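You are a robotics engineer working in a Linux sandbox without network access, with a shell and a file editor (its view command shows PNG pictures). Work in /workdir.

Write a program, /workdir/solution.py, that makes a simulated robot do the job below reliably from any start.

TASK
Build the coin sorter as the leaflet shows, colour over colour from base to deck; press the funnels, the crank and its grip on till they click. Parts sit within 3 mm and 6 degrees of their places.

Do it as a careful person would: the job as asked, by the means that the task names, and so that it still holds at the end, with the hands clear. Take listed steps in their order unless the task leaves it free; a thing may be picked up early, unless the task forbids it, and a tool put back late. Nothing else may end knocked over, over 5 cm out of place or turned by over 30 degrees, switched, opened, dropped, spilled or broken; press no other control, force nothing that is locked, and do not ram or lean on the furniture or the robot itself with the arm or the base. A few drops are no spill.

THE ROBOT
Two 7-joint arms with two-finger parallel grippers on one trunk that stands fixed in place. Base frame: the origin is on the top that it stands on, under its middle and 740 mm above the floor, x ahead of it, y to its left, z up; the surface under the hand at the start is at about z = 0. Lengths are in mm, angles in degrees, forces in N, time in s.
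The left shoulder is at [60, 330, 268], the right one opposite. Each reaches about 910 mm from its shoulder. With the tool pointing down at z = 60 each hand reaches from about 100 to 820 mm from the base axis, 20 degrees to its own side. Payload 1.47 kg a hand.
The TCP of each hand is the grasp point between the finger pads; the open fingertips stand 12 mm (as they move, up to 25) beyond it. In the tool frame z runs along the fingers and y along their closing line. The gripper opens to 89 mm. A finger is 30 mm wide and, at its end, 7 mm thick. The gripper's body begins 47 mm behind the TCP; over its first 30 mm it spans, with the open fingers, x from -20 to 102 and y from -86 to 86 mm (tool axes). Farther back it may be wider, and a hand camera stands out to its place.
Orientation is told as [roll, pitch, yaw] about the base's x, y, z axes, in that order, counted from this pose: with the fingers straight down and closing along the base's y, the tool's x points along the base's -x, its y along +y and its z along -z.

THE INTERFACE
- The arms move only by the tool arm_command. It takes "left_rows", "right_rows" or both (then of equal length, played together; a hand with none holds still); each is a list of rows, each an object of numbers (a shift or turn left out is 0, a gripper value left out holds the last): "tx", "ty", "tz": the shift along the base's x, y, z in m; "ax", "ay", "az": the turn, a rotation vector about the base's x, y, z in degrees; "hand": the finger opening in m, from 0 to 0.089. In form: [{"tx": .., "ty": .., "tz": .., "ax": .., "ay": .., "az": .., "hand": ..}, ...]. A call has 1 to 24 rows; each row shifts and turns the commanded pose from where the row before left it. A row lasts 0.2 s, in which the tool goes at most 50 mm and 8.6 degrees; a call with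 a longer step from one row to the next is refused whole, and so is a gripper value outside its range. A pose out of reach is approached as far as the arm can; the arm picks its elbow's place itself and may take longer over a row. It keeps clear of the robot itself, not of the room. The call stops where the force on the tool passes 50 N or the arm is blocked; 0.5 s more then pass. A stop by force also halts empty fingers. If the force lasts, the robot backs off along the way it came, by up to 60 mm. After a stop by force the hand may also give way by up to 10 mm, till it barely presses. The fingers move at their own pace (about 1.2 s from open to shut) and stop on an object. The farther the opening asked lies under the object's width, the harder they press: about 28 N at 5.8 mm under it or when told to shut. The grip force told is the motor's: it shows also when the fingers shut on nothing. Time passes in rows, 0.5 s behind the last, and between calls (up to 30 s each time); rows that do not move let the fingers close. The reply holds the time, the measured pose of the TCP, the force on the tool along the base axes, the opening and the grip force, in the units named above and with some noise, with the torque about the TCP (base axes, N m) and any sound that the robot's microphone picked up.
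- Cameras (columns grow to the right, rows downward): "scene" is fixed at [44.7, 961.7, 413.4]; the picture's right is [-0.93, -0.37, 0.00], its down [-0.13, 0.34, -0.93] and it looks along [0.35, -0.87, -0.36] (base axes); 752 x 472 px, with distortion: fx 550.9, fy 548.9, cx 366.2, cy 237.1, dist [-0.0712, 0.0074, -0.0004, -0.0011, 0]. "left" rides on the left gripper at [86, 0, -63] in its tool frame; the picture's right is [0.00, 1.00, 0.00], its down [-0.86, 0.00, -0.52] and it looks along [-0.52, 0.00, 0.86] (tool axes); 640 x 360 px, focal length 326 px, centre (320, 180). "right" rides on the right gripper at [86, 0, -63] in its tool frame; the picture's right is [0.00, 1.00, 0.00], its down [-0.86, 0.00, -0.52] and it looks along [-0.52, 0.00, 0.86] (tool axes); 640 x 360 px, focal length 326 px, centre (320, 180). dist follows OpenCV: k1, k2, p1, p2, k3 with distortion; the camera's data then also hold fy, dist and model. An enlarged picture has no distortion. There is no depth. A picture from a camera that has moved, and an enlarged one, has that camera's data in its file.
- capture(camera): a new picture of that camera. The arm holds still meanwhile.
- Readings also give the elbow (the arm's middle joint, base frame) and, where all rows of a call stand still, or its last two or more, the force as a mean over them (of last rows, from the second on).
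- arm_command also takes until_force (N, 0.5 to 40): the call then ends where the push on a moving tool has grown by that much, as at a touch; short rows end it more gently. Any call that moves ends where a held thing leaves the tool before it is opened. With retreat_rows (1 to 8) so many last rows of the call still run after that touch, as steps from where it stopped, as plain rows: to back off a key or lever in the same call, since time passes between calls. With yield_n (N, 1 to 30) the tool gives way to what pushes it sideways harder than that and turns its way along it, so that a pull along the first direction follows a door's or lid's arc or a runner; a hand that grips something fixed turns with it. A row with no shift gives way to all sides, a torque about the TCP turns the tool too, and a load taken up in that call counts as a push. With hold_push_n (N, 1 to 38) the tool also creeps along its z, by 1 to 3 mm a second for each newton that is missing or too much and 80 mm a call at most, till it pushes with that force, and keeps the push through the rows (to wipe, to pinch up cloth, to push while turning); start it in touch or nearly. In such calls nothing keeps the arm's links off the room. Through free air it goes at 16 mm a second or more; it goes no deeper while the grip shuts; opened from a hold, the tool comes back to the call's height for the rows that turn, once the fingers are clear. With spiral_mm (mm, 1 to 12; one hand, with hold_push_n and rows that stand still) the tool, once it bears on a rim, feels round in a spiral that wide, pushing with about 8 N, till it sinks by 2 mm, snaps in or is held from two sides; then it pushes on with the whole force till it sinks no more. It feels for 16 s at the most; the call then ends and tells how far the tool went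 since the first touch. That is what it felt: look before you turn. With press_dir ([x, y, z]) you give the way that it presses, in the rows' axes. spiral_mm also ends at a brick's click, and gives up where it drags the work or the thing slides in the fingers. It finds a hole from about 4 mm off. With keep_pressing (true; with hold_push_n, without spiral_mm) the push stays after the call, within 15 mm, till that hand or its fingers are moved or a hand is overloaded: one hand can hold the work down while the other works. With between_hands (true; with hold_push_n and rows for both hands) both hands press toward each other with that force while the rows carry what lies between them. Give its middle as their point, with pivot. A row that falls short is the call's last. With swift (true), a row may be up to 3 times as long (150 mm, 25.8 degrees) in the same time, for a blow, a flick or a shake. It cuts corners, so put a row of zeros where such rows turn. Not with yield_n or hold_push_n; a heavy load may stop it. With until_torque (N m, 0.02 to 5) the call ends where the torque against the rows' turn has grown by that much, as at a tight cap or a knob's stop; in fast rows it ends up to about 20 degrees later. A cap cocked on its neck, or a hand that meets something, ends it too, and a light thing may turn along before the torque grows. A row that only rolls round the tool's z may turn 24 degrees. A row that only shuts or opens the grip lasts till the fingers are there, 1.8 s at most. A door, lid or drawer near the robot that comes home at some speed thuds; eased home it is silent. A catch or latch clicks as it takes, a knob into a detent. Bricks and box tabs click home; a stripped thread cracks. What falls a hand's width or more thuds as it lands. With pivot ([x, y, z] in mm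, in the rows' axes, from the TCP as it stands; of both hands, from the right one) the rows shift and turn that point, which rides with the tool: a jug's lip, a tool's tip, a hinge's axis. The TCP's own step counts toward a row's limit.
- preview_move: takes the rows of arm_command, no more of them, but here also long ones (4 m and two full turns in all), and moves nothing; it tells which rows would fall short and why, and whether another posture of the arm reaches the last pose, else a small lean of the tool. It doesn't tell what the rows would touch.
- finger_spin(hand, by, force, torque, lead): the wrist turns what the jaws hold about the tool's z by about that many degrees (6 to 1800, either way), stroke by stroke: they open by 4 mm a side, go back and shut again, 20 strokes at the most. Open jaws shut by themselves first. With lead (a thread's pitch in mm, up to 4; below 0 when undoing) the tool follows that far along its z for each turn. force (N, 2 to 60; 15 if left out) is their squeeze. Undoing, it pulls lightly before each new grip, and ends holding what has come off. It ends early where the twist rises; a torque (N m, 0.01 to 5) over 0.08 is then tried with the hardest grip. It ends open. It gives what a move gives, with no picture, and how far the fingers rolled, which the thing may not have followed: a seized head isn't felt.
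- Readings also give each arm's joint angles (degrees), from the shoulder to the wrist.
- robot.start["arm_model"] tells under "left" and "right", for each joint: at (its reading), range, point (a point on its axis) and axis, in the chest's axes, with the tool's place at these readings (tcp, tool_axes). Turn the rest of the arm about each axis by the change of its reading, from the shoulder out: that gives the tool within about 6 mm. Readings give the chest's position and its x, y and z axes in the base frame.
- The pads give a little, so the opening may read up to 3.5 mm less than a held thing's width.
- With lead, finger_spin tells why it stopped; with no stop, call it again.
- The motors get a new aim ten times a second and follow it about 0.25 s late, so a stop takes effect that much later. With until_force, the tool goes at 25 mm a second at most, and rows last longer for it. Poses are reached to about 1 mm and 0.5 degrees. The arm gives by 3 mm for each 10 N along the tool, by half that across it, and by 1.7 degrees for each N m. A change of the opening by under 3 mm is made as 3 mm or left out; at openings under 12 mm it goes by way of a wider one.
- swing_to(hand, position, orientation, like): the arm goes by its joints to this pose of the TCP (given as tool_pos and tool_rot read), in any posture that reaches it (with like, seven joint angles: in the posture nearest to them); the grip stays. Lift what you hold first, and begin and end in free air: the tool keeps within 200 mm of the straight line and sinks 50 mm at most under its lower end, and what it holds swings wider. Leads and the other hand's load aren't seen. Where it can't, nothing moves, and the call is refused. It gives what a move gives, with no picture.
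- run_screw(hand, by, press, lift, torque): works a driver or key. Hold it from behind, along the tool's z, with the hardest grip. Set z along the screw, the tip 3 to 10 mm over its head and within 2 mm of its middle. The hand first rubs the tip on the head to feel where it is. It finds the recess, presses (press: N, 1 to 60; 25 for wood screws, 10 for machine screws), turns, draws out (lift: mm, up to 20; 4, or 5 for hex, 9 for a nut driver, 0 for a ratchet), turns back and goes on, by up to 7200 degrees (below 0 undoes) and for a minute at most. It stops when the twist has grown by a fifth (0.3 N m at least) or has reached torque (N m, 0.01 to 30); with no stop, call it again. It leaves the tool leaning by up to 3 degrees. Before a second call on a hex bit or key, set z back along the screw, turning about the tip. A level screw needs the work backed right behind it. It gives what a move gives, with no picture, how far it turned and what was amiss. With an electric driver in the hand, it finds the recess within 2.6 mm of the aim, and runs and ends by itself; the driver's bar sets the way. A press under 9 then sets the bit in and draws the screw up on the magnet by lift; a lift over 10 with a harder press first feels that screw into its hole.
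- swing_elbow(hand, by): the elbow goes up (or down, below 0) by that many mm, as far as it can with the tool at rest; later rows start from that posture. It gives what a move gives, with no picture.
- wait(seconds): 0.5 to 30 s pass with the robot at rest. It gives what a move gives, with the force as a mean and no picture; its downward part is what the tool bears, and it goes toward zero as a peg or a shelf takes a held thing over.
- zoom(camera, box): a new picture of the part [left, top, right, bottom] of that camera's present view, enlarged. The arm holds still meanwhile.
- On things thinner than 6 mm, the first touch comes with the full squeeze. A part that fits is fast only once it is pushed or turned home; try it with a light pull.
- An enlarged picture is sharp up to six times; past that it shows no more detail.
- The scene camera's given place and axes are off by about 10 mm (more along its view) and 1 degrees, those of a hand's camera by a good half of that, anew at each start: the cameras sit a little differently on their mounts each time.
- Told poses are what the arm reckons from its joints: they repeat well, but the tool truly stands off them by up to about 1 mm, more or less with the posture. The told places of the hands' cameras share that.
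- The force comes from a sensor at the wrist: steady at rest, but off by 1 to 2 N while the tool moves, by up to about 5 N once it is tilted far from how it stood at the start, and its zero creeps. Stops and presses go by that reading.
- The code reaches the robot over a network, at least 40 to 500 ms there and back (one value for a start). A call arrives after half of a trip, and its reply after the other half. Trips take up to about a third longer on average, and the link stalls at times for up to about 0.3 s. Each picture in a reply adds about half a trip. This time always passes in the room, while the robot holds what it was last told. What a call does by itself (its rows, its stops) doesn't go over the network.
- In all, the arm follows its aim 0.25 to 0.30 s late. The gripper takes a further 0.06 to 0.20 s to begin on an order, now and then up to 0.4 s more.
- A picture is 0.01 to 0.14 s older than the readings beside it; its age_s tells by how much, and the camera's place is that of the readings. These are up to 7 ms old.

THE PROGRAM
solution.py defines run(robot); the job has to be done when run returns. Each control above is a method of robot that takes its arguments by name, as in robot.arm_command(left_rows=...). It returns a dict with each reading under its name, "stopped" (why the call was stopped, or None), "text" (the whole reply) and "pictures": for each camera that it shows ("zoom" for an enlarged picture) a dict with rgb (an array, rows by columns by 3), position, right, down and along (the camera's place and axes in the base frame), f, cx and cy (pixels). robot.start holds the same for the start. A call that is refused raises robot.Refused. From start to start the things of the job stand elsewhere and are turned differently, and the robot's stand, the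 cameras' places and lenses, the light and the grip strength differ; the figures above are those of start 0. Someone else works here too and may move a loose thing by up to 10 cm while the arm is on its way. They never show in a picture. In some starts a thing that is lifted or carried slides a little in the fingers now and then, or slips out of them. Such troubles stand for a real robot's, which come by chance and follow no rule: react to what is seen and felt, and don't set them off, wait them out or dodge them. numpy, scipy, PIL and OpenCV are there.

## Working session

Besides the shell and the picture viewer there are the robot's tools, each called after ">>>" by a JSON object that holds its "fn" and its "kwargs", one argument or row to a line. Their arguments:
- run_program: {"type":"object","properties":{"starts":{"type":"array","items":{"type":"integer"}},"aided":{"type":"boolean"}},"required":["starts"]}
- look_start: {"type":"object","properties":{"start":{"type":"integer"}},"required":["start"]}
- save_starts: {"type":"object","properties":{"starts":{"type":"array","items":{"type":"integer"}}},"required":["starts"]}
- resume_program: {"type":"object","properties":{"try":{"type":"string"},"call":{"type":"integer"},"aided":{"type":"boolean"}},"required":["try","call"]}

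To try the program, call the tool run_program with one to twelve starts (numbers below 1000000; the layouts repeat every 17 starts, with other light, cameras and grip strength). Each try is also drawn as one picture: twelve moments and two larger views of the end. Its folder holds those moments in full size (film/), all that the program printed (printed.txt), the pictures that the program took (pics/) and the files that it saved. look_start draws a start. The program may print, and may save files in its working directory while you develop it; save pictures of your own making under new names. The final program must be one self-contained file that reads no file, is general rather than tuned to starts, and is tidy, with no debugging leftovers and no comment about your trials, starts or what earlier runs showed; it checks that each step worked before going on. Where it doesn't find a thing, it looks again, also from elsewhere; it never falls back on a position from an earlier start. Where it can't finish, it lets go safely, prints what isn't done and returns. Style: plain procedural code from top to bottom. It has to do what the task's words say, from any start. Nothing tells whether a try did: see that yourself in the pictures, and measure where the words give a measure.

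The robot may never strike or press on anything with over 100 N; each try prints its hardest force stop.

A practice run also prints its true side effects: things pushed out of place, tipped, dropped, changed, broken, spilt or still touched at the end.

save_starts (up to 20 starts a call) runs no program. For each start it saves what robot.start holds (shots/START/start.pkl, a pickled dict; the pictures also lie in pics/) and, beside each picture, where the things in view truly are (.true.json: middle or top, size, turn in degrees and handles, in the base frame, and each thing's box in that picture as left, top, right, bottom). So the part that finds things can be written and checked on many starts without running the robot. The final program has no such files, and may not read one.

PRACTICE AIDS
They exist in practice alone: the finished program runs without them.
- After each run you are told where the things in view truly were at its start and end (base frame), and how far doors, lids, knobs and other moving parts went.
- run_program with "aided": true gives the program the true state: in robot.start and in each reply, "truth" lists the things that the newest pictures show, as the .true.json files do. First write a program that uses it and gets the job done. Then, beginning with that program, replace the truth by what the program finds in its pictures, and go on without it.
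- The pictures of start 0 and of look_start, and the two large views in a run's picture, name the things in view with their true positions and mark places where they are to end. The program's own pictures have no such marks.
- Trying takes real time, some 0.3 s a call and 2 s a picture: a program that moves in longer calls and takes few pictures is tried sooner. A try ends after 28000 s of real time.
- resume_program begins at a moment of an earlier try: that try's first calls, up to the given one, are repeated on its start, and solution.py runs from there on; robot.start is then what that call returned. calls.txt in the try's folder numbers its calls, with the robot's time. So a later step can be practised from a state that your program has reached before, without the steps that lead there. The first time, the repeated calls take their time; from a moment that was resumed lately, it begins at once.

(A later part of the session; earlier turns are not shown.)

```bash
cd /workdir/dev; cat src/b_arm.py
```

```text
# ---------------------------------------------------------------- the arms

HANDS = ('right', 'left')
UPPER_ARM, FOREARM, WRIST = np.array([(52.5, 0, 293), (-77.5, 0, 342.5), (-76, 0, 247)])
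# Balls (link, x, y, z, radius) that cover the right arm; the left one is its mirror image.
LINK_BALLS = np.array([
    (0, 0, 0, -70, 50), (0, 0, 0, 0, 54), (1, 0, 45, 0, 52), (1, 0, 82, 0, 50), (1, 0, 78, 60, 48),
    (1, 0, 40, 115, 50), (1, 0, 0, 165, 48), (2, -52, 0, -80, 48), (2, -25, 0, -35, 50), (2, 0, 5, 0, 50),
    (3, 0, -35, 0, 50), (3, 0, -76, 0, 48), (3, -45, -62, 35, 48), (3, -72, -25, 85, 48), (3, -77, 0, 135, 46),
    (3, -77, 0, 185, 44), (4, 0, -10, -115, 42), (4, 0, -52, -70, 32), (4, 0, -72, -30, 30), (4, 0, -62, 0, 38),
    (5, 0, -10, 0, 44), (5, 0, 28, 0, 44), (5, -76, 0, -10, 46), (5, -76, 0, 35, 44), (5, -76, 0, 75, 42)], float)
# Balls (x, y, z, radius) in the tool frame: the gripper's body, the box on its back and the camera.
PALM_BALLS = np.array([
    (0, -28, -70, 25), (0, 0, -70, 25), (0, 28, -70, 25), (0, -20, -105, 35), (0, 20, -105, 35),
    (0, -16, -138, 38), (0, 16, -138, 38), (0, -48, -165, 14), (0, 48, -165, 14), (-38, 0, -96, 25),
    (-38, 0, -118, 25), (58, 0, -108, 14), (89, 0, -84, 23)], float)
# How far each joint may turn in one swing that is asked of the robot.
LONGEST_LEG = np.array([25, 20, 25, 20, 30, 25, 60])
OPEN = 88.0
ROOMY = 30.0


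def fingertip(opening):
    """How far the fingertips stand beyond the TCP; they swing on links."""
    return np.sqrt(55 ** 2 - (opening / 2 - 9) ** 2) - 30


def finger_solids(opening):
    tip, y = fingertip(opening), opening / 2
    pieces = [(15, 0, 7, tip - 10, tip), (15, 0, 14, tip - 34, tip - 10), (12, -1, 19, tip - 52, tip - 34),
              (9, 4, 40, tip - 75, tip - 52)]
    return [block(-half, half, *sorted((side * (y + inner), side * (y + outer))), z0, z1)
            for half, inner, outer, z0, z1 in pieces for side in (-1, 1)]


def gripper_balls(opening):
    """Balls in the tool frame that cover the gripper at this opening; the fingers are set with points."""
    tip, balls = fingertip(opening), []
    for side in (-1, 1):
        for out, back in ((0, 0), (7, 0), (0, 9), (14, 10), (0, 20), (14, 20), (0, 33), (14, 33)):
            balls += [(x, side * (opening / 2 + out), tip - back, 0) for x in np.linspace(-15, 15, 7)]
        balls += [(0, side * (opening / 2 + out), tip - back, 12) for out, back in ((8, 44), (22, 58), (35, 72))]
    return np.vstack([PALM_BALLS, balls])


def make_room():
    """What stands fixed, apart from the bench: the robot's feet and mast, and the room that the arms must keep to."""
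    foot = lathe([(0, 0), (64, 0), (64, 11), (47, 12), (47, 200), (0, 200)])
    leads = block(-95, -40, -25, 25, 0, 70)
    stand = [lathe([(0, 0), (52, 0), (52, 85), (0, 85)]), block(-95, 75, -28, 28, 60, 115)]
    mast = lathe([(0, 0), (28, 0), (28, 1100), (0, 1100)])
    bounds = [block(-900, 1500, -1500, -485, -50, 1500), block(725, 1500, -1500, 1500, -50, 1500)]
    return [thing('foot', [foot, leads], shift(60, -330, 0)), thing('foot', [foot, leads], shift(60, 330, 0)),
            thing('stand', stand, np.eye(4)), thing('mast', [mast], shift(0, 0, 100) @ turn(1, -16)),
            thing('bounds', bounds, np.eye(4))]


def make_arm(start, name):
    model = start['arm_model'][name]
    side = np.sign(model['axis'][0][2])
    return Record(name=name, shoulder=np.add(start['chest position'], model['point'][1]),
                  signs=np.array([side, 1, side, 1, side, 1, side]), limits=np.array(model['range']),
                  balls=LINK_BALLS * [1, 1, side, 1, 1], mount=np.eye(4), gains=np.ones(3),
                  rest=np.array(start[name + '_joint angles'], float), resting=True, aim=None,
                  load=None, grasp=None, width=0.0, refused=[])


def link_poses(arm, joints):
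    """The poses of the six links and of the tool, for one posture or a stack of them."""
    angles = np.asarray(joints, float) * arm.signs
    offsets = {0: arm.shoulder, 3: UPPER_ARM, 4: FOREARM, 6: WRIST}
    poses, pose = [], np.eye(4)
    for i in range(7):
        pose = pose @ shift(*offsets.get(i, (0, 0, 0))) @ turn(1 if i % 2 else 2, angles[..., i])
        poses.append(pose)
    poses[2] = poses[2] @ shift(*UPPER_ARM)
    poses[6] = poses[6] @ turn(2, 180)
    return poses


def postures(arm, tool, margin=7.0):
    """All postures that give this pose of the tool, found by going through the last joint's range."""
    def bearing(v, i, j):
        return np.degrees(np.arctan2(v[..., i], v[..., j]))

    last = np.arange(-174.0, 175.0, 3.0)
    wrist = tool @ turn(2, 180 - last) @ shift(*-WRIST)
    reach = wrist[:, :3, 3] - arm.shoulder
    upper, fore = norm(UPPER_ARM), norm(FOREARM)
    found = []
    with np.errstate(invalid='ignore'):
        bend = np.degrees(np.arccos((norm(reach) ** 2 - upper ** 2 - fore ** 2) / (2 * upper * fore)))
        elbow = bend + bearing(UPPER_ARM, 0, 2) - bearing(FOREARM, 0, 2)
        in_forearm = turn(1, -elbow)[:, :3, :3] @ UPPER_ARM + FOREARM
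        in_wrist = np.einsum('nij,ni->nj', wrist[:, :3, :3], reach)
        spread = np.degrees(np.arccos(in_forearm[:, 2] / np.hypot(in_wrist[:, 0], in_wrist[:, 2])))
        for pitch in (spread - bearing(in_wrist, 0, 2), -spread - bearing(in_wrist, 0, 2)):
            pitched = np.einsum('nij,nj->ni', turn(1, pitch)[:, :3, :3], in_wrist)
            roll = bearing(in_forearm, 1, 0) - bearing(pitched, 1, 0)
            rest = wrist @ turn(1, -pitch) @ turn(2, -roll) @ turn(1, -elbow)
            for k in (1, -1):
                swivel = bearing(k * rest[:, :, 2], 1, 0)
                third = np.degrees(np.arctan2(k * rest[:, 2, 1], -k * rest[:, 2, 0]))
                found.append(np.c_[swivel, k * np.degrees(np.arccos(rest[:, 2, 2])), third, elbow, roll, pitch, last])
    joints = (np.concatenate(found) * arm.signs + 180) % 360 - 180
    return joints[((joints > arm.limits[:, 0] + margin) & (joints < arm.limits[:, 1] - margin)).all(1)]


def arm_balls(arm, joints):
    """Centres (posture, ball, xyz) and radii of the balls of the links and the palm, and the tool's poses."""
    poses = link_poses(arm, np.atleast_2d(joints))
    centres = [place(poses[i], arm.balls[arm.balls[:, 0] == i, 1:4]) for i in range(6)]
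    centres.append(place(poses[6], PALM_BALLS[:, :3]))
    return np.concatenate(centres, 1), np.r_[arm.balls[:, 4], PALM_BALLS[:, 3]], poses[6]


def obstacles(job, without=()):
    """Everything whose place is known, except what the hands carry."""
    skip = [*without, *(arm.load for arm in job.arms.values())]
    return [item for item in job.room + job.kit if not item.missing and item not in skip]


def seen_things(job, item=None):
    """What may hide a part or take up its place."""
    return [other for other in obstacles(job, [item]) if other.name not in ('bounds', 'unknown', 'holder')]


def room_for(things, centres, radii, limit=ROOMY):
    """The least gap between each set of balls and the things or the bench."""
    gaps = np.minimum(distance(things, centres, radii + limit), centres[..., 2]) - radii
    return gaps.min(-1)


def arm_room(job, arm, joints):
    """For each posture, the least gap around the arm's links: to the room, the other arm at rest and itself."""
    centres, radii, _ = arm_balls(arm, joints)
    link = np.r_[arm.balls[:, 0], np.full(len(PALM_BALLS), 6)]
    moving = (link >= 2) & (link <= 5)
    gap = room_for(obstacles(job), centres[:, moving], radii[moving])
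    other = other_arm(job, arm)
    others, other_radii, tool = arm_balls(other, other.rest)
    others = np.concatenate([others, place(tool, np.array([(0, -30, -10), (0, 30, -10)]))], 1)
    other_radii = np.r_[other_radii, 40, 40]
    pairs = [(link >= 2, others, other_radii + 15), (link >= 4, centres[:, link <= 2], radii[link <= 2]),
             (link == 6, centres[:, (link == 3) | (link == 4)], radii[(link == 3) | (link == 4)] - 10)]
    for own, fixed, fixed_radii in pairs:
        apart = norm(centres[:, own, None] - fixed[:, None]) - radii[own, None] - fixed_radii
        gap = np.minimum(gap, apart.min((1, 2)))
    return gap


def hand_balls(job, arm):
    """The gripper as it is now, with what it carries."""
    balls = gripper_balls(opening_of(job, arm))
    if arm.load is None:
        return balls
    skin = place(arm.grasp, arm.load.skin)
    return np.vstack([balls, np.c_[skin, np.zeros(len(skin))]])


def posture_cost(job, arm, joints):
    """Low for an upright elbow, a wrist that is not folded back, and joints clear of their ends and near at hand."""
    slack = np.minimum(joints - arm.limits[:, 0], arm.limits[:, 1] - joints)
    elbow_height = link_poses(arm, joints)[2][:, 2, 3]
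    travel = np.abs(joints - joints_of(job, arm)) @ [1, 1, 1, 1, 1, 1, 0.25]
    return (np.maximum(25 - slack, 0).sum(1) + np.maximum(520 - elbow_height, 0) / 5 + travel / 12
            + np.maximum(np.abs(joints[:, [0, 2, 4]]) - 90, 0).sum(1) / 3 + np.maximum(15 - joints[:, 5], 0) / 3)


def was_refused(arm, joints):
    """Which of the postures are close to one that the arm could not get to."""
    return (np.abs(joints[:, None] - np.reshape(arm.refused, (-1, 7))).max(2) < 10).any(1)


def best_posture(job, arm, tools):
    """The best way to stand at the first of some poses so that the arm can go on through the others.

    Gives (cost, joints), or None.
    """
    starts = postures(arm, tools[0])
    if not len(starts):
        return None
    gap, current, drift = arm_room(job, arm, starts), starts, 0
    for tool in tools[1:]:
        options = postures(arm, tool)
        if not len(options):
            return None
        apart = norm(current[:, None] - options[None])
        current, drift = options[apart.argmin(1)], drift + apart.min(1)
        gap = np.minimum(gap, arm_room(job, arm, current))
    cost = (posture_cost(job, arm, starts) + posture_cost(job, arm, current)) / 2 + (ROOMY - gap) * 1.5 + drift / 10
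    cost[(gap < 6) | (drift > 45 * (len(tools) - 1)) | was_refused(arm, starts)] = np.inf
    best = cost.argmin()
    return (cost[best], starts[best]) if np.isfinite(cost[best]) else None


# ---------------------------------------------------------------- talking to the robot

def order(job, control, **arguments):
    """Call the robot and keep its readings and the sounds that it heard."""
    try:
        reply = getattr(job.robot, control)(**arguments)
    except job.robot.Refused:
        raise Setback(f'the robot refused {control}') from None
    job.readings.update({key: value for key, value in reply.items() if key.startswith(HANDS)})
    job.sounds += ' ' + str(reply.get('heard', ''))
    for arm in job.arms.values():
        if arm.load is not None:
            arm.load.pose = tool_of(job, arm) @ arm.grasp
    return reply


def other_arm(job, arm):
    return next(other for other in job.arms.values() if other is not arm)


def free_arms(job):
    return [arm for arm in job.arms.values() if arm.load is None]


def joints_of(job, arm):
    return np.array(job.readings[arm.name + '_joint angles'], float)


def opening_of(job, arm):
    return float(job.readings[arm.name + '_grip_width'])


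def force_of(job, arm):
    return np.array(job.readings[arm.name + '_contact_force'], float)


def tool_of(job, arm):
    roll, pitch, yaw = job.readings[arm.name + '_tool_rot']
    return shift(*job.readings[arm.name + '_tool_pos']) @ turn(2, yaw) @ turn(1, pitch) @ turn(0, roll) @ FINGERS_DOWN


def rows_between(start, goal, stride):
    step = goal[:3, 3] - start[:3, 3]
    spin = Rotation.from_matrix(goal[:3, :3] @ start[:3, :3].T).as_rotvec(degrees=True)
    count = int(min(24, max(norm(step) / stride, norm(spin) / 4) + 1))
    values = np.r_[step / 1000, spin] / count
    return [dict(zip(('tx', 'ty', 'tz', 'ax', 'ay', 'az'), values.tolist()))] * count


def move(job, arm, goal, stride=20.0, **options):
    """Take the tool straight to a pose. Tells whether it went all the way without being stopped."""
    start = arm.aim
    reply = order(job, 'arm_command', **{arm.name + '_rows': rows_between(start, goal, stride)}, **options)
    tool = tool_of(job, arm)
    if not reply['stopped'] and 'short' not in reply['text']:
        arm.aim = goal
        return True
    arm.aim = tool
    if arm.load is None and 'left the tool' in reply['text']:
        return move(job, arm, goal, stride, **options)
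    if "row's line" in reply['text']:
        line = unit(goal[:3, 3] - start[:3, 3])
        arm.aim = shift(*(line * (line @ (tool - start)[:3, 3]))) @ start
    return False


def must_move(job, arm, goal, **options):
    if not move(job, arm, goal, **options):
        raise Setback(f'the {arm.name} hand was stopped on its way')


def pause(job):
    """Let the arms come to rest, and take fresh readings."""
    order(job, 'wait', seconds=0.5)


def set_fingers(job, arm, opening):
    order(job, 'arm_command', **{arm.name + '_rows': [{'hand': float(np.clip(opening, 0, OPEN)) / 1000}]})


def swing_room(job, arm, balls, way):
    """For each posture on a way, the gaps round the hand and round the links."""
    centres = place(link_poses(arm, way)[6], balls[:, :3])
    return np.c_[room_for(obstacles(job), centres, balls[:, 3]), arm_room(job, arm, way) + 10]


def plan_swings(job, arm, goal):
    """Postures by way of which the arm gets to the goal, in clear swings of its joints; or None."""
    start, balls = joints_of(job, arm), hand_balls(job, arm)
    ends = np.array([start, goal])
    margins, end_tools = np.minimum(swing_room(job, arm, balls, ends).min(0) - 2, 20), link_poses(arm, ends)[6]
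    lean = angle_between(end_tools[:, :3, 2], -UP).max() + 30

    def clear(a, b):
        way = np.linspace(a, b, int(np.abs(b - a).max() / 4) + 3)
        tools = link_poses(arm, way)[6]
        path = tools[:, :3, 3]
        if (norm(path - np.linspace(path[0], path[-1], len(path))).max() > 150
                or path[:, 2].min() < min(path[0, 2], path[-1, 2]) - 35
                or angle_between(tools[:, :3, 2], -UP).max() > lean
                or was_refused(arm, way[np.abs(way - start).max(1) > 8]).any()):
            return False
        return all((swing_room(job, arm, balls, way[k::3]) >= margins).all() for k in range(3))

    def straightened(path):
        if len(path) == 1:
            return []
        k = next(k for k in range(len(path) - 1, 0, -1) if k == 1 or clear(path[0], path[k]))
        return [path[k]] + straightened(path[k:])

    if clear(start, goal):
        return [goal]
    # Two trees of clear swings, first straight up from either end, then at random, until they meet.
    trees = [[[start]], [[goal]]]
    rises = [(side, height) for height in (50, 100, 170) for side in (0, 1)]
    for attempt in range(400):
        side = attempt % 2
        if attempt < len(rises):
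            options = postures(arm, shift(z=rises[attempt][1]) @ end_tools[side])
            if not len(options):
                continue
            target = options[norm(options - trees[side][0][0]).argmin()]
        else:
            target = start + (goal - start) * job.dice.random() + job.dice.normal(0, 10 + attempt / 8, 7)
            target = np.clip(target, arm.limits[:, 0] + 8, arm.limits[:, 1] - 8)
        branch = min(trees[side], key=lambda path: norm(path[-1] - target))
        target = branch[-1] + (target - branch[-1]) * min(1, 60 / max(norm((target - branch[-1])[:6]), 1))
        if not clear(branch[-1], target):
            continue
        trees[side].append(branch + [target])
        for facing in sorted(trees[1 - side], key=lambda path: norm(path[-1] - target))[:4]:
            if clear(target, facing[-1]):
                path = branch + [target] + facing[::-1]
                return straightened(path[::-1] if side else path)
    return None


def swing_leg(job, arm, joints):
    """Make a short swing, or where the robot refuses that, a straight move; tell whether it did either."""
    tool = link_poses(arm, joints)[6]
    angles = Rotation.from_matrix((tool @ FINGERS_DOWN)[:3, :3]).as_euler('xyz', degrees=True)
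    try:
        stopped = order(job, 'swing_to', hand=arm.name, position=tool[:3, 3].tolist(), orientation=angles.tolist(),
                        like=joints.tolist())['stopped']
    except Setback:
        try:
            return move(job, arm, tool, until_force=8)
        except Setback:
            return False
    arm.aim = tool_of(job, arm) if stopped else tool
    if stopped:
        arm.refused.append(joints)
        raise Setback(f'the {arm.name} arm was stopped on its way')
    return True


def swing(job, arm, goal):
    """Swing the joints evenly to a posture; tell whether the robot did it.

    It is done in short legs, since on a long one the robot may choose another way and knows nothing of the room.
    """
    start = joints_of(job, arm)
    legs = int((np.abs(goal - start) / LONGEST_LEG).max()) + 1
    for joints in np.linspace(start, goal, legs + 1)[1:]:
        if not swing_leg(job, arm, joints) or np.abs(joints_of(job, arm) - joints).max() > 20:
            arm.refused.append(joints)
            return False
    return True


def travel(job, arm, goal):
    """Bring the arm to a posture through free air; the other arm goes to its rest first."""
    park(job, other_arm(job, arm))
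    arm.resting = False
    arm.refused = [joints for joints in arm.refused if np.abs(joints - goal).max() >= 10]
    for _ in range(4):
        swings = None if was_refused(arm, goal[None])[0] else plan_swings(job, arm, goal)
        if swings is None:
            break
        if all(swing(job, arm, joints) for joints in swings):
            return
    arm.refused.append(goal)
    raise Setback(f'the {arm.name} arm has no clear way')


def park(job, arm):
    if not arm.resting:
        travel(job, arm, arm.rest)
        arm.resting = True


def choose_rest(job, arm):
    """Give the arm a place to wait in, high up on its own side, and take it there."""
    spot = shift(330, 1.25 * arm.shoulder[1] + 90 * (arm.shoulder[1] < 0), 350)
    options = [best_posture(job, arm, [spot @ turn(2, yaw) @ FINGERS_DOWN]) for yaw in range(0, 360, 30)]
    arm.rest, arm.resting = min(filter(None, options), key=first)[1], False
    park(job, arm)
```

```bash
cd /workdir/dev; cat src/d_fit.py src/e_find.py
```

```text
# ---------------------------------------------------------------- fitting models to pictures

def project(shot, points):
    camera = camera_of(shot)
    seen = (points - camera[:3, 3]) @ camera[:3, :3]
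    return seen[..., :2] / np.maximum(seen[..., 2:], 1) * shot.focal + shot.centre


def in_picture(pixels, border=3):
    return ((pixels > border) & (pixels < PICTURE - 1 - border)).all(-1)


def creases_of(item):
    """Points along the edges of a model: place, direction, the two faces' normals, and how the edge bends."""
    spacing = max(3.0, norm(item.high - item.low) / 40)
    rows = []

    def add(*fields):
        count = max(len(field) for field in fields if np.ndim(field) == 2)
        rows.append(np.hstack([np.broadcast_to(field, (count, np.shape(field)[-1])) for field in fields]))

    def circle(centre, radius, before, after, bend):
        count = max(12, int(2 * np.pi * radius / spacing))
        out = np.c_[around(1, np.arange(count) * 360 / count), np.zeros(count)]
        add(centre + radius * out, np.cross(UP, out), before[0] * out + before[1] * UP,
            after[0] * out + after[1] * UP, [bend])

    def line(a, b, before, after, bend):
        count = int(norm(b - a) / spacing) + 1
        add(a + (np.arange(count)[:, None] + 0.5) / count * (b - a), unit(b - a), before, after, [bend])

    for solid in item.solids:
        following = np.roll(solid.outline, -1, 0)
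        normals = unit(following - solid.outline) @ [[0, -1], [1, 0]]
        for a, b, before, after in zip(solid.outline, following, np.roll(normals, 1, 0), normals):
            bend = np.degrees(np.arctan2(before[0] * after[1] - before[1] * after[0], before @ after))
            if solid.axis is None:
                bottom, top, side = solid.low[2], solid.high[2], np.r_[after, 0]
                line(np.r_[a, top], np.r_[b, top], side, UP, 90)
                line(np.r_[a, bottom], np.r_[b, bottom], side, -UP, 90)
                line(np.r_[a, bottom], np.r_[a, top], np.r_[before, 0], side, bend)
            elif a[0] > 0:
                circle(np.r_[solid.axis, a[1]], a[0], before, after, bend)
    for x, y, z, radius in item.marks:
        face = (0, np.sign(z - item.low[2] - 0.1))
        circle(np.array([x, y, z]), radius, face, face, 90)
    return np.vstack(rows)


def contours(item, eye):
    """Points and directions of the lines that a model shows to an eye, all in the model's own frame."""
    if not hasattr(item, 'creases'):
        item.creases = creases_of(item)
    points, directions, before, after, bend = np.split(item.creases, [3, 6, 9, 12], axis=1)
    facing = np.c_[((eye - points) * before).sum(1), ((eye - points) * after).sum(1)] > 0
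    shown = (facing.all(1) & (np.abs(bend[:, 0]) > 55)) | ((facing.sum(1) == 1) & (bend[:, 0] > 0))
    points, directions = [points[shown]], [directions[shown]]
    for solid in (solid for solid in item.solids if solid.axis is not None):
        towards = eye[:2] - solid.axis
        for a, b in zip(solid.outline, np.roll(solid.outline, -1, 0)):
            outward, upward = b[1] - a[1], a[0] - b[0]
            cosine = (outward * a[0] + upward * (a[1] - eye[2])) / max(outward * norm(towards), 1e-9)
            if outward > 2 and abs(cosine) < 0.95:
                for side in (-1, 1):
                    out = around(1, np.degrees(np.arctan2(towards[1], towards[0]) + side * np.arccos(cosine)))
                    ends = np.r_[solid.axis + a[0] * out, a[1]], np.r_[solid.axis + b[0] * out, b[1]]
                    points.append(np.linspace(*ends, int(outward / 3) + 3)[1:-1])
                    directions.append(np.tile(unit(ends[1] - ends[0]), (len(points[-1]), 1)))
    return np.vstack(points), np.vstack(directions)


def unhidden(shot, points, things):
    """Which of the points the picture shows, past the things and the fingers."""
    eye = camera_of(shot)[:3, 3]
    shown = in_picture(project(shot, points)) & (points[:, 2] > -3)
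    rays = np.linspace(points[shown], eye, 60)[:-4].swapaxes(0, 1)
    shown[shown] = in_plain_sight(eye, points[shown], things) & (distance([shot.fingers], rays, 3.0).min(1) > 2)
    return shown


def shown_contours(shot, item, pose, things=()):
    points, directions = contours(item, place(inverse(pose), camera_of(shot)[:3, 3]))
    shown = unhidden(shot, place(pose, points), [posed(item, pose), *things])
    return points[shown], directions[shown]


def picture_lines(shot, pose, points, directions):
    """Where contour points lie in the picture, and which way they run there."""
    pixels = project(shot, place(pose, points))
    return pixels, unit(project(shot, place(pose, points + 0.1 * directions)) - pixels)


def sample(layer, pixels):
    spots = pixels.reshape(-1, pixels.shape[-2], 2).astype(np.float32)
    values = cv2.remap(layer, spots, None, cv2.INTER_LINEAR, borderMode=cv2.BORDER_REPLICATE)
    return values.reshape(pixels.shape[:-1] + layer.shape[2:])


def tones(shot):
    """The picture, smoothed, on a scale on which edges count alike in light and shade."""
    if 'tones' not in shot.layers:
        shot.layers['tones'] = np.log(cv2.GaussianBlur(shot.rgb.astype(np.float32), (0, 0), 0.9) + 25)
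    return shot.layers['tones']


def edges_near(shot, pixels, along, width):
    """For each point of a line, the offset across it of the likeliest edge; NaN where there is none."""
    across = along @ [[0, 1], [-1, 0]]
    offsets = np.arange(-width - 1.5, width + 1.6, 0.5)
    strip = pixels[:, None] + offsets[:, None] * across[:, None]
    behind, here, ahead = (sample(tones(shot), strip + step * along[:, None]) for step in (-1.5, 0, 1.5))
    mean = (behind + here + ahead) / 3
    strength = norm(mean[:, 2:] - mean[:, :-2])
    askew = norm(ahead - behind)[:, 2:-2] / 3
    left, peak, right = strength[:, :-2], strength[:, 1:-1], strength[:, 2:]
    offsets = offsets[2:-2] + 0.25 * np.clip((left - right) / np.minimum(left + right - 2 * peak, -1e-6), -1, 1)
    merit = np.sqrt(np.minimum(peak, 0.4)) * np.exp(-(offsets / width) ** 2)
    merit *= (peak >= left) & (peak >= right) & (peak > 0.035) & (askew < 0.5 * peak)
    best = np.arange(len(pixels)), merit.argmax(1)
    return np.where(merit[best] > 0, offsets[best], np.nan)


def share_found(pose, lines):
    """The share of the contours that lie on edges; it counts for less where those all run one way."""
    shares = []
    for shot, points, directions in lines:
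        pixels, along = picture_lines(shot, pose, points, directions)
        found = np.nan_to_num(np.exp(-edges_near(shot, pixels, along, 1.5) ** 2 / 2))
        spreads = [np.linalg.det(along.T * weights @ along + 2 * weights.mean() * np.eye(2))
                   for weights in (found, np.ones(len(found)))]
        shares.append(min(found.mean(), 1.2 * np.sqrt(max(spreads[0], 0) / spreads[1])))
    return np.average(shares, weights=[len(line[1]) for line in lines])


def fit(item, pose, shots, slack, things=(), axes=np.eye(3), widths=(5, 3, 2, 1.5), mount_slack=()):
    """Shift and turn a model until its contours lie on the edges in the pictures.

    slack tells how far it may be off, in mm along the axes and in degrees about them. With mount_slack,
    the mount of the pictures' camera is put right as well. Gives the pose and the share of the contours found.
    """
    arm, mount = shots[0].arm, shots[0].arm.mount
    spread = np.r_[slack, mount_slack]

    def state(scaled):
        change = scaled * spread
        if len(mount_slack):
            arm.mount = varied(mount, change[6:])
        return varied(pose, np.r_[axes @ change[:3], axes @ change[3:6]], item.middle)

    def misses(scaled, matches):
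        moved = state(scaled)
        return [((project(shot, place(moved, points)) - edges) * across).sum(1)
                for shot, points, edges, across in matches]

    scaled, lines = np.zeros(len(spread)), []
    for round_, width in enumerate(widths):
        moved, matches = state(scaled), []
        if round_ in (0, 2):
            lines = [(shot, *shown_contours(shot, item, moved, things)) for shot in shots]
            lines = [line for line in lines if len(line[1]) > 8]
        for shot, points, directions in lines:
            pixels, along = picture_lines(shot, moved, points, directions)
            offsets, across = edges_near(shot, pixels, along, width), along @ [[0, 1], [-1, 0]]
            found = np.isfinite(offsets)
            matches.append((shot, points[found], (pixels + offsets[:, None] * across)[found], across[found]))
        if sum(len(match[1]) for match in matches) < 8:
            return moved, 0.0
        for _ in range(3):
            miss = np.concatenate(misses(scaled, matches))
            slopes = np.array([np.concatenate(misses(scaled + step, matches)) - miss
                               for step in 1e-3 * np.eye(len(spread))]) / 1e-3
            weights = min(1, 40 * len(matches) / len(miss)) / (1 + (3 * miss / width) ** 2) / (width / 3) ** 2
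            scaled -= np.linalg.solve(slopes * weights @ slopes.T + np.eye(len(spread)),
                                      slopes * weights @ miss + scaled)
    return state(scaled), share_found(state(scaled), lines)
# ---------------------------------------------------------------- finding things

BENCH = np.array([(-60.0, -450.0), (700.0, 660.0)])
# For each colour, the ramps of hue, saturation and brightness within which a pixel counts as it.
COLOURS = {
    'red': ((-30, -12, 12, 19), (0.15, 0.3, 9, 10), (0.1, 0.2, 9, 10)),
    'orange': ((12, 19, 28.5, 32), (0.25, 0.42, 9, 10), (0.15, 0.3, 9, 10)),
    'yellow': ((35.5, 39.5, 56, 70), (0.25, 0.38, 9, 10), (0.2, 0.4, 9, 10)),
    'green': ((60, 90, 150, 165), (0.1, 0.22, 9, 10), (0.08, 0.16, 9, 10)),
    'blue': ((180, 200, 235, 255), (0.12, 0.25, 9, 10), (0.08, 0.16, 9, 10)),
    'wood': ((27, 30.5, 38, 42), (0.2, 0.3, 0.62, 0.75), (0.4, 0.6, 9, 10)),
    'cream': ((-99, -98, 998, 999), (-2, -1, 0.27, 0.38), (0.65, 1.0, 9, 10)),
    'paper': ((-99, -98, 998, 999), (-2, -1, 0.3, 0.4), (0.35, 0.55, 9, 10)),
    'dark': ((-99, -98, 998, 999), (-2, -1, 0.3, 0.55), (-2, -1, 0.6, 1.6)),
    'steel': ((-99, -98, 998, 999), (-2, -1, 0.45, 0.7), (-2, -1, 9, 10)),
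}


def balance_white(arm, shots):
    """Set a camera's colour gains by the bench's wood, which fills most of the pictures."""
    spots = np.mgrid[100:550:10, -400:600:10, 0:1].reshape(3, -1).T
    pixels = np.vstack([sample(shot.rgb, project(shot, spots[unhidden(shot, spots, [])])) for shot in shots]) + 1.0
    tint = np.log(pixels / pixels[:, 1:2])
    warmth = tint[:, 0] - tint[:, 2]
    arm.gains = np.exp([0.19, 0, -0.33] - np.median(tint[warmth > np.median(warmth)], 0))


def colour_layer(shot, colour):
    """How well each pixel fits a colour, from 0 to 1."""
    if 'hsv' not in shot.layers:
        balanced = cv2.GaussianBlur(shot.rgb, (0, 0), 1) * shot.arm.gains
        hsv = cv2.cvtColor(balanced.astype(np.float32), cv2.COLOR_RGB2HSV)
        shot.layers['hsv'] = (hsv[..., 0] + 60) % 360 - 60, hsv[..., 1], hsv[..., 2] / 140
    if colour not in shot.layers:
        fits = [np.interp(values, ramp, (0, 1, 1, 0)) for values, ramp in zip(shot.layers['hsv'], COLOURS[colour])]
        shot.layers[colour] = np.prod(fits, 0).astype(np.float32)
    return shot.layers[colour]


def edge_layers(shot, reach):
    """For each of eight directions, how clear (0 to 255) an edge runs that way within reach of each pixel."""
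    if 'edges' not in shot.layers:
        dx, dy = (cv2.Sobel(tones(shot), cv2.CV_32F, *axis, scale=1 / 8) for axis in ((1, 0), (0, 1)))
        slopes = np.array([norm(dx * s - dy * c) for c, s in around(1, np.arange(8) * 22.5).tolist()])
        clear = np.clip((slopes - 1.5 * np.roll(slopes, 4, 0) - 0.02) / 0.09, 0, 1)
        shot.layers['edges'] = (clear * 255).astype(np.uint8)
    kernel = cv2.getStructuringElement(cv2.MORPH_ELLIPSE if reach < 8 else cv2.MORPH_RECT, (2 * reach + 1,) * 2)
    return np.array([cv2.dilate(layer, kernel).ravel() for layer in shot.layers['edges']])


def open_view(shot, things):
    """1 at the pixels that neither the fingers nor the things cover."""
    mask = np.zeros(PICTURE[::-1], np.uint8)
    mask[2:-2, 2:-2] = 1
    for item in [shot.fingers, *things]:
        for solid in item.solids:
            corners = place(item.pose, surface([solid], 25.0))
            corners = corners[place(inverse(camera_of(shot)), corners)[:, 2] > 30]
            if len(corners) > 2:
                cv2.fillConvexPoly(mask, cv2.convexHull(project(shot, corners).astype(np.int32)), 0)
    return mask


def pixel_numbers(shot, points, shifts):
    """The number of the pixel under each point, for each shift of them all; those outside fall on the border."""
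    camera = camera_of(shot)
    seen = ((points - camera[:3, 3]) @ camera[:3, :3]).T.astype(np.float32)
    seen = seen[:, None] + (shifts @ camera[:3, :3]).T.astype(np.float32)[..., None]
    scale = np.float32(shot.focal) / np.maximum(seen[2], 1)
    column, row = (np.clip(seen[k] * scale + np.float32(shot.centre[k] + 0.5), 0, PICTURE[k] - 1) for k in (0, 1))
    return row.astype(np.int32) * PICTURE[0] + column.astype(np.int32)


def pixel_size(shot, pose):
    """About how many mm a pixel covers at the height of a pose."""
    return (camera_of(shot)[2, 3] - pose[2, 3]) / shot.focal


def resting_poses(item, rests):
    """The poses in which a thing may lie on the bench, with its middle over the origin."""
    poses = []
    for rest in rests:
        period = item.period if abs(rest[2, 2]) > 0.999 else 180 if item.two_ended else 360
        yaws = np.arange(0, period or 1, 10 if item.period else 5 if item.kind == 'pillar' else 15)
        poses += [grounded(item, pose) for pose in turn(2, yaws) @ rest]
    return poses


def search_view(item, pose, shot, things, grain):
    """What a search for the thing needs of a picture: its open pixels, its edges, and the pixels worth trying."""
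    pixel = pixel_size(shot, pose)
    mask = open_view(shot, things)
    colour, points = next(iter(item.paint.items()))
    span = int(norm(item.middle - points).mean() / pixel) + 1
    coloured = cv2.blur(colour_layer(shot, colour) * mask, (2 * span + 1,) * 2) > 0.02
    crossed = edge_layers(shot, span)
    likely = (coloured & (mask > 0)).ravel() & (np.minimum(crossed[:4], crossed[4:]).max(0) > 128)
    edges = sum(edge_layers(shot, max(1, round(reach * grain / pixel))) // 2 for reach in (0.8, 1.6))
    return Record(shot=shot, mask=mask.ravel(), likely=likely, edges=edges)


def guesses(item, shots, things, area, rests, heights):
    """Poses within an area in which the thing's contours and colours roughly fit the pictures, the best first."""
    level = shift(z=min(heights))
    grain = max(norm(item.high - item.low) / 64, min(pixel_size(shot, level) for shot in shots))
    steps = np.arange(-23, 24, 2) * grain
    grid = np.stack(np.meshgrid(steps, steps, heights), -1).reshape(-1, 3)
    floors = ('base', 'deck', 'hopper ring', 'star wheel') if max(heights) > 15 else ()
    screens = [other for other in things if other.name not in floors]
    views = [search_view(item, level, shot, screens, grain) for shot in shots]
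    poses, found = resting_poses(item, rests), []
    centre = np.array([[0, 0, min(place(poses[0], item.middle)[2], 60)]])
    for x, y in np.mgrid[tuple(slice(low + 24 * grain, high + 24 * grain, 48 * grain)
                               for low, high in area.T)].reshape(2, -1).T:
        shifts = grid + (x, y, 0)
        shifts = shifts[(shifts[:, :2] < area[1]).all(1) & (distance(things, shifts + 6 * UP, 5.0) > 0)]
        pixels = [pixel_numbers(view.shot, centre, shifts)[:, 0] for view in views]
        seeing = [view for view, numbers in zip(views, pixels) if view.mask[numbers].any()]
        shifts = shifts[np.any([view.likely[numbers] for view, numbers in zip(views, pixels)], 0)]
        for pose in poses if len(shifts) else ():
            found += best_shifts(item, pose, seeing, shifts)
    return sorted((guess for guess in found if guess[0] > 0.1), key=first, reverse=True)


def best_shifts(item, pose, views, shifts):
    """The score and the shifted pose for the best of the shifts at each height."""
    painted, counted = np.zeros((2, len(item.paint), len(shifts)))
    for view in views:
        for k, (colour, points) in enumerate(item.paint.items()):
            pixels = pixel_numbers(view.shot, place(pose, points), shifts)
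            painted[k] += (colour_layer(view.shot, colour).ravel()[pixels] * view.mask[pixels]).sum(1)
            counted[k] += view.mask[pixels].sum(1)
    painted = (painted / (counted + 2)).mean(0)
    likely = painted > max(0.25, 0.6 * painted.max())
    if not likely.any():
        return []
    shifts, lined, counted = shifts[likely], 0, 0
    there = shift(*shifts.mean(0)) @ pose
    for view in views:
        eye = place(inverse(there), camera_of(view.shot)[:3, 3])
        points, directions = contours(item, eye)
        chosen = np.arange(0, len(points), len(points) // 70 + 1)
        chosen = chosen[in_plain_sight(eye, points[chosen], [posed(item, np.eye(4))])]
        points, directions = points[chosen], directions[chosen]
        along = picture_lines(view.shot, there, points, directions)[1]
        way = np.round(np.arctan2(along[:, 1], along[:, 0]) * 8 / np.pi).astype(int) % 8
        pixels = pixel_numbers(view.shot, place(pose, points), shifts)
        lined += (view.edges[way, pixels] * view.mask[pixels]).mean(1) / 255
        counted += view.mask[pixels].mean(1)
    scores = lined / (counted + 0.4) * np.sqrt(painted[likely])
    best = [np.argmax(scores * (shifts[:, 2] == height)) for height in np.unique(shifts[:, 2])]
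    return [(scores[k], shift(*shifts[k]) @ pose) for k in best]


def paint_match(item, pose, shots, things=()):
    """How well the colours in the pictures fit the thing in this pose, from 0 to 1."""
    matches = []
    for colour, points in item.paint.items():
        points = place(pose, points)
        values = [sample(colour_layer(shot, colour), project(shot, points))[unhidden(shot, points, things)]
                  for shot in shots]
        matches.append(np.concatenate(values))
    return np.mean([values.mean() for values in matches if len(values)] or [0])


def shown_part(item, pose, shots, things):
    """The largest part of the thing that one of the pictures shows, from 0 to 1."""
    return max(unhidden(shot, place(pose, item.skin[::len(item.skin) // 60 + 1]), things).mean() for shot in shots)


def end_evidence(item, pose, shots, things):
    """How many more points are found than missed of the circles that tell the ends of a tube or the grip apart."""
    ends = [(64, item.high[0] - 3.1, 1)] if item.kind == 'tube' else [(0, 4.5, -1), (29.2, 6.9, 1)]
    out, total = np.c_[around(1, range(0, 360, 15)), np.zeros(24)], 0
    for shot in shots:
        sight = place(inverse(pose), camera_of(shot)[:3, 3])
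        for height, radius, facing in ends:
            if facing * unit(sight - height * UP)[2] > 0.2:
                points = radius * out + height * UP
                offsets = edges_near(shot, *picture_lines(shot, pose, points, np.cross(UP, out)),
                                     np.clip(0.7 * shot.focal / norm(sight), 1, 4))
                total += np.where(np.isfinite(offsets), 1, -1)[unhidden(shot, place(pose, points), things)].sum()
    return total


def other_way_round(item, pose, shots, things=()):
    """The fit of a tube, the grip or the crank with its ends swapped, if the pictures speak for that; else None."""
    if item.kind not in ('tube', 'grip', 'crank'):
        return None
    slack = [3, 3, 2, 0.05, 0.05, 3]
    other, share = fit(item, pose @ end_over_end(item), shots, slack, things)
    if item.kind == 'crank':
        swapped = share > fit(item, pose, shots, slack, things)[1] + 0.05
    else:
        swapped = end_evidence(item, other, shots, things) > end_evidence(item, pose, shots, things) + 10
    return (other, share) if swapped else None


def settle(item, pose, shots, things, doubt, trust=0.25):
    """Fit a thing that lies about, at most about doubt off the pose. Gives (quality, pose).

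    It keeps its lean unless it fits clearly better with another. Where its colours do not match, the quality
    falls to the part trust of it.
    """
    pixels = doubt / min(pixel_size(shot, pose) for shot in shots)
    if pixels > 4:
        pose = fit(item, pose, shots, [2 * doubt, 2 * doubt, 3, 0.05, 0.05, 8], things,
                   widths=np.linspace(min(1.5 * pixels, 20), 6, 3))[0]
    kept, kept_share = fit(item, pose, shots, [6, 6, 4, 0.05, 0.05, 10], things)
    if kept_share > 0.3:
        kept, kept_share = other_way_round(item, kept, shots, things) or (kept, kept_share)
    tilted, tilted_share = fit(item, kept, shots, [4, 4, 4, 10, 10, 5], things)
    better = tilted_share > kept_share + 0.08 and angle_between(tilted[:3, 2], kept[:3, 2]) < 9.5
    pose, share = (tilted, tilted_share) if better else (kept, kept_share)
    askew = 4 < angle_between(pose[:3, 2], UP) % 90 < 86
    coloured = np.interp(paint_match(item, pose, shots, things), (0, 0.6), (trust, 1))
    return share * coloured * (1 - 0.1 * askew), pose


def settle_lying_pillar(item, quality, pose, shots, things):
    """Fit a lying pillar again from nearby, since its gleam and its shadow run along it as its edges do.

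    A fit whose edges go on beyond its ends has caught some longer thing, and counts for less.
    """
    for change in np.random.default_rng(0).normal(0, [3, 3, 3, 0, 0, 3], (20, 6)):
        if 0.25 < quality < 0.7:
            again = settle(item, varied(pose, change, item.middle), shots, things, 2)
            quality, pose = max((quality, pose), again, key=first)
    beyond = max(fit(item, pose @ shift(z=end), shots, [0.01] * 6, things, widths=[1.5])[1] for end in (-90, 90))
    return quality * np.interp(beyond, (0.1, 0.5), (0.9, 0.45)), pose


def find(item, shots, things, area=BENCH, rests=None, heights=(0, TRAY_TOP), in_view=0.7):
    """The quality and the pose of the thing's best fit among those that lie free of the other things.

    A fit counts less where the pictures show less of the thing than the part in_view.
    """
    results, tried = [(0.0, None)], []
    grain = norm(item.high - item.low) / 64
    rests = [*item.rests, *item.leans] if rests is None else rests
    for score, pose in guesses(item, shots, things, area, rests, heights):
        middle = place(pose, item.middle)
        alike = [other for other in tried if norm(place(other, item.middle) - middle) < 20 * grain]
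        alike = [other for other in alike if norm(other[2] - pose[2]) < 0.01]
        if len(alike) > 1 or any(np.abs(other - pose)[:3, :3].max() < 0.4 for other in alike):
            continue
        if len(tried) == 16 or score < 0.6 * max(results, key=first)[0]:
            break
        tried.append(pose)
        quality, pose = settle(item, pose, shots, things, 2 * grain)
        if item.kind == 'pillar' and abs(pose[2, 2]) < 0.5:
            quality, pose = settle_lying_pillar(item, quality, pose, shots, things)
        skin = place(pose, item.skin)
        if (distance(things, np.r_[skin, skin + 6 * UP], 0.0).min() > -2.5
                and all(norm(place(pose, item.middle) - spot) > 15 for spot in item.ruled_out)):
            results.append((quality * min(1, shown_part(item, pose, shots, things) / in_view), pose))
    return max(results, key=first)


def find_leaflet(shots):
    """The leaflet, which leans back at the far side of the bench; it is known by paper ending along its edges."""
    def border(gap):
        return np.array([(x, 0, -gap) for x in range(-200, 201, 25)]
                        + [(side * (210 + gap), 0, z) for side in (-1, 1) for z in range(10, 131, 12)], float)

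    leaflet, guessed = make_leaflet(), []
    shifts = np.mgrid[440:660:5, -250:450:5, 0:1].reshape(3, -1).T
    views = [(shot, open_view(shot, []).ravel(), colour_layer(shot, 'paper').ravel()) for shot in shots]
    for pose in turn(2, range(75, 106, 2)) @ leaflet.rests[0]:
        scores = 0
        for shot, mask, paper in views:
            inner, outer = (pixel_numbers(shot, place(pose, border(gap)), shifts) for gap in (-6, 8))
            scores += ((paper[inner] - paper[outer]) * mask[inner] * mask[outer]).sum(1)
        guessed.append((scores.max(), shift(*shifts[scores.argmax()]) @ pose))
    leaflet.pose, share = fit(leaflet, max(guessed, key=first)[1], shots, [5, 5, 1, 0.3, 0.3, 2], widths=(6, 4, 3, 2))
    leaflet.missing = share < 0.3
    return leaflet
```

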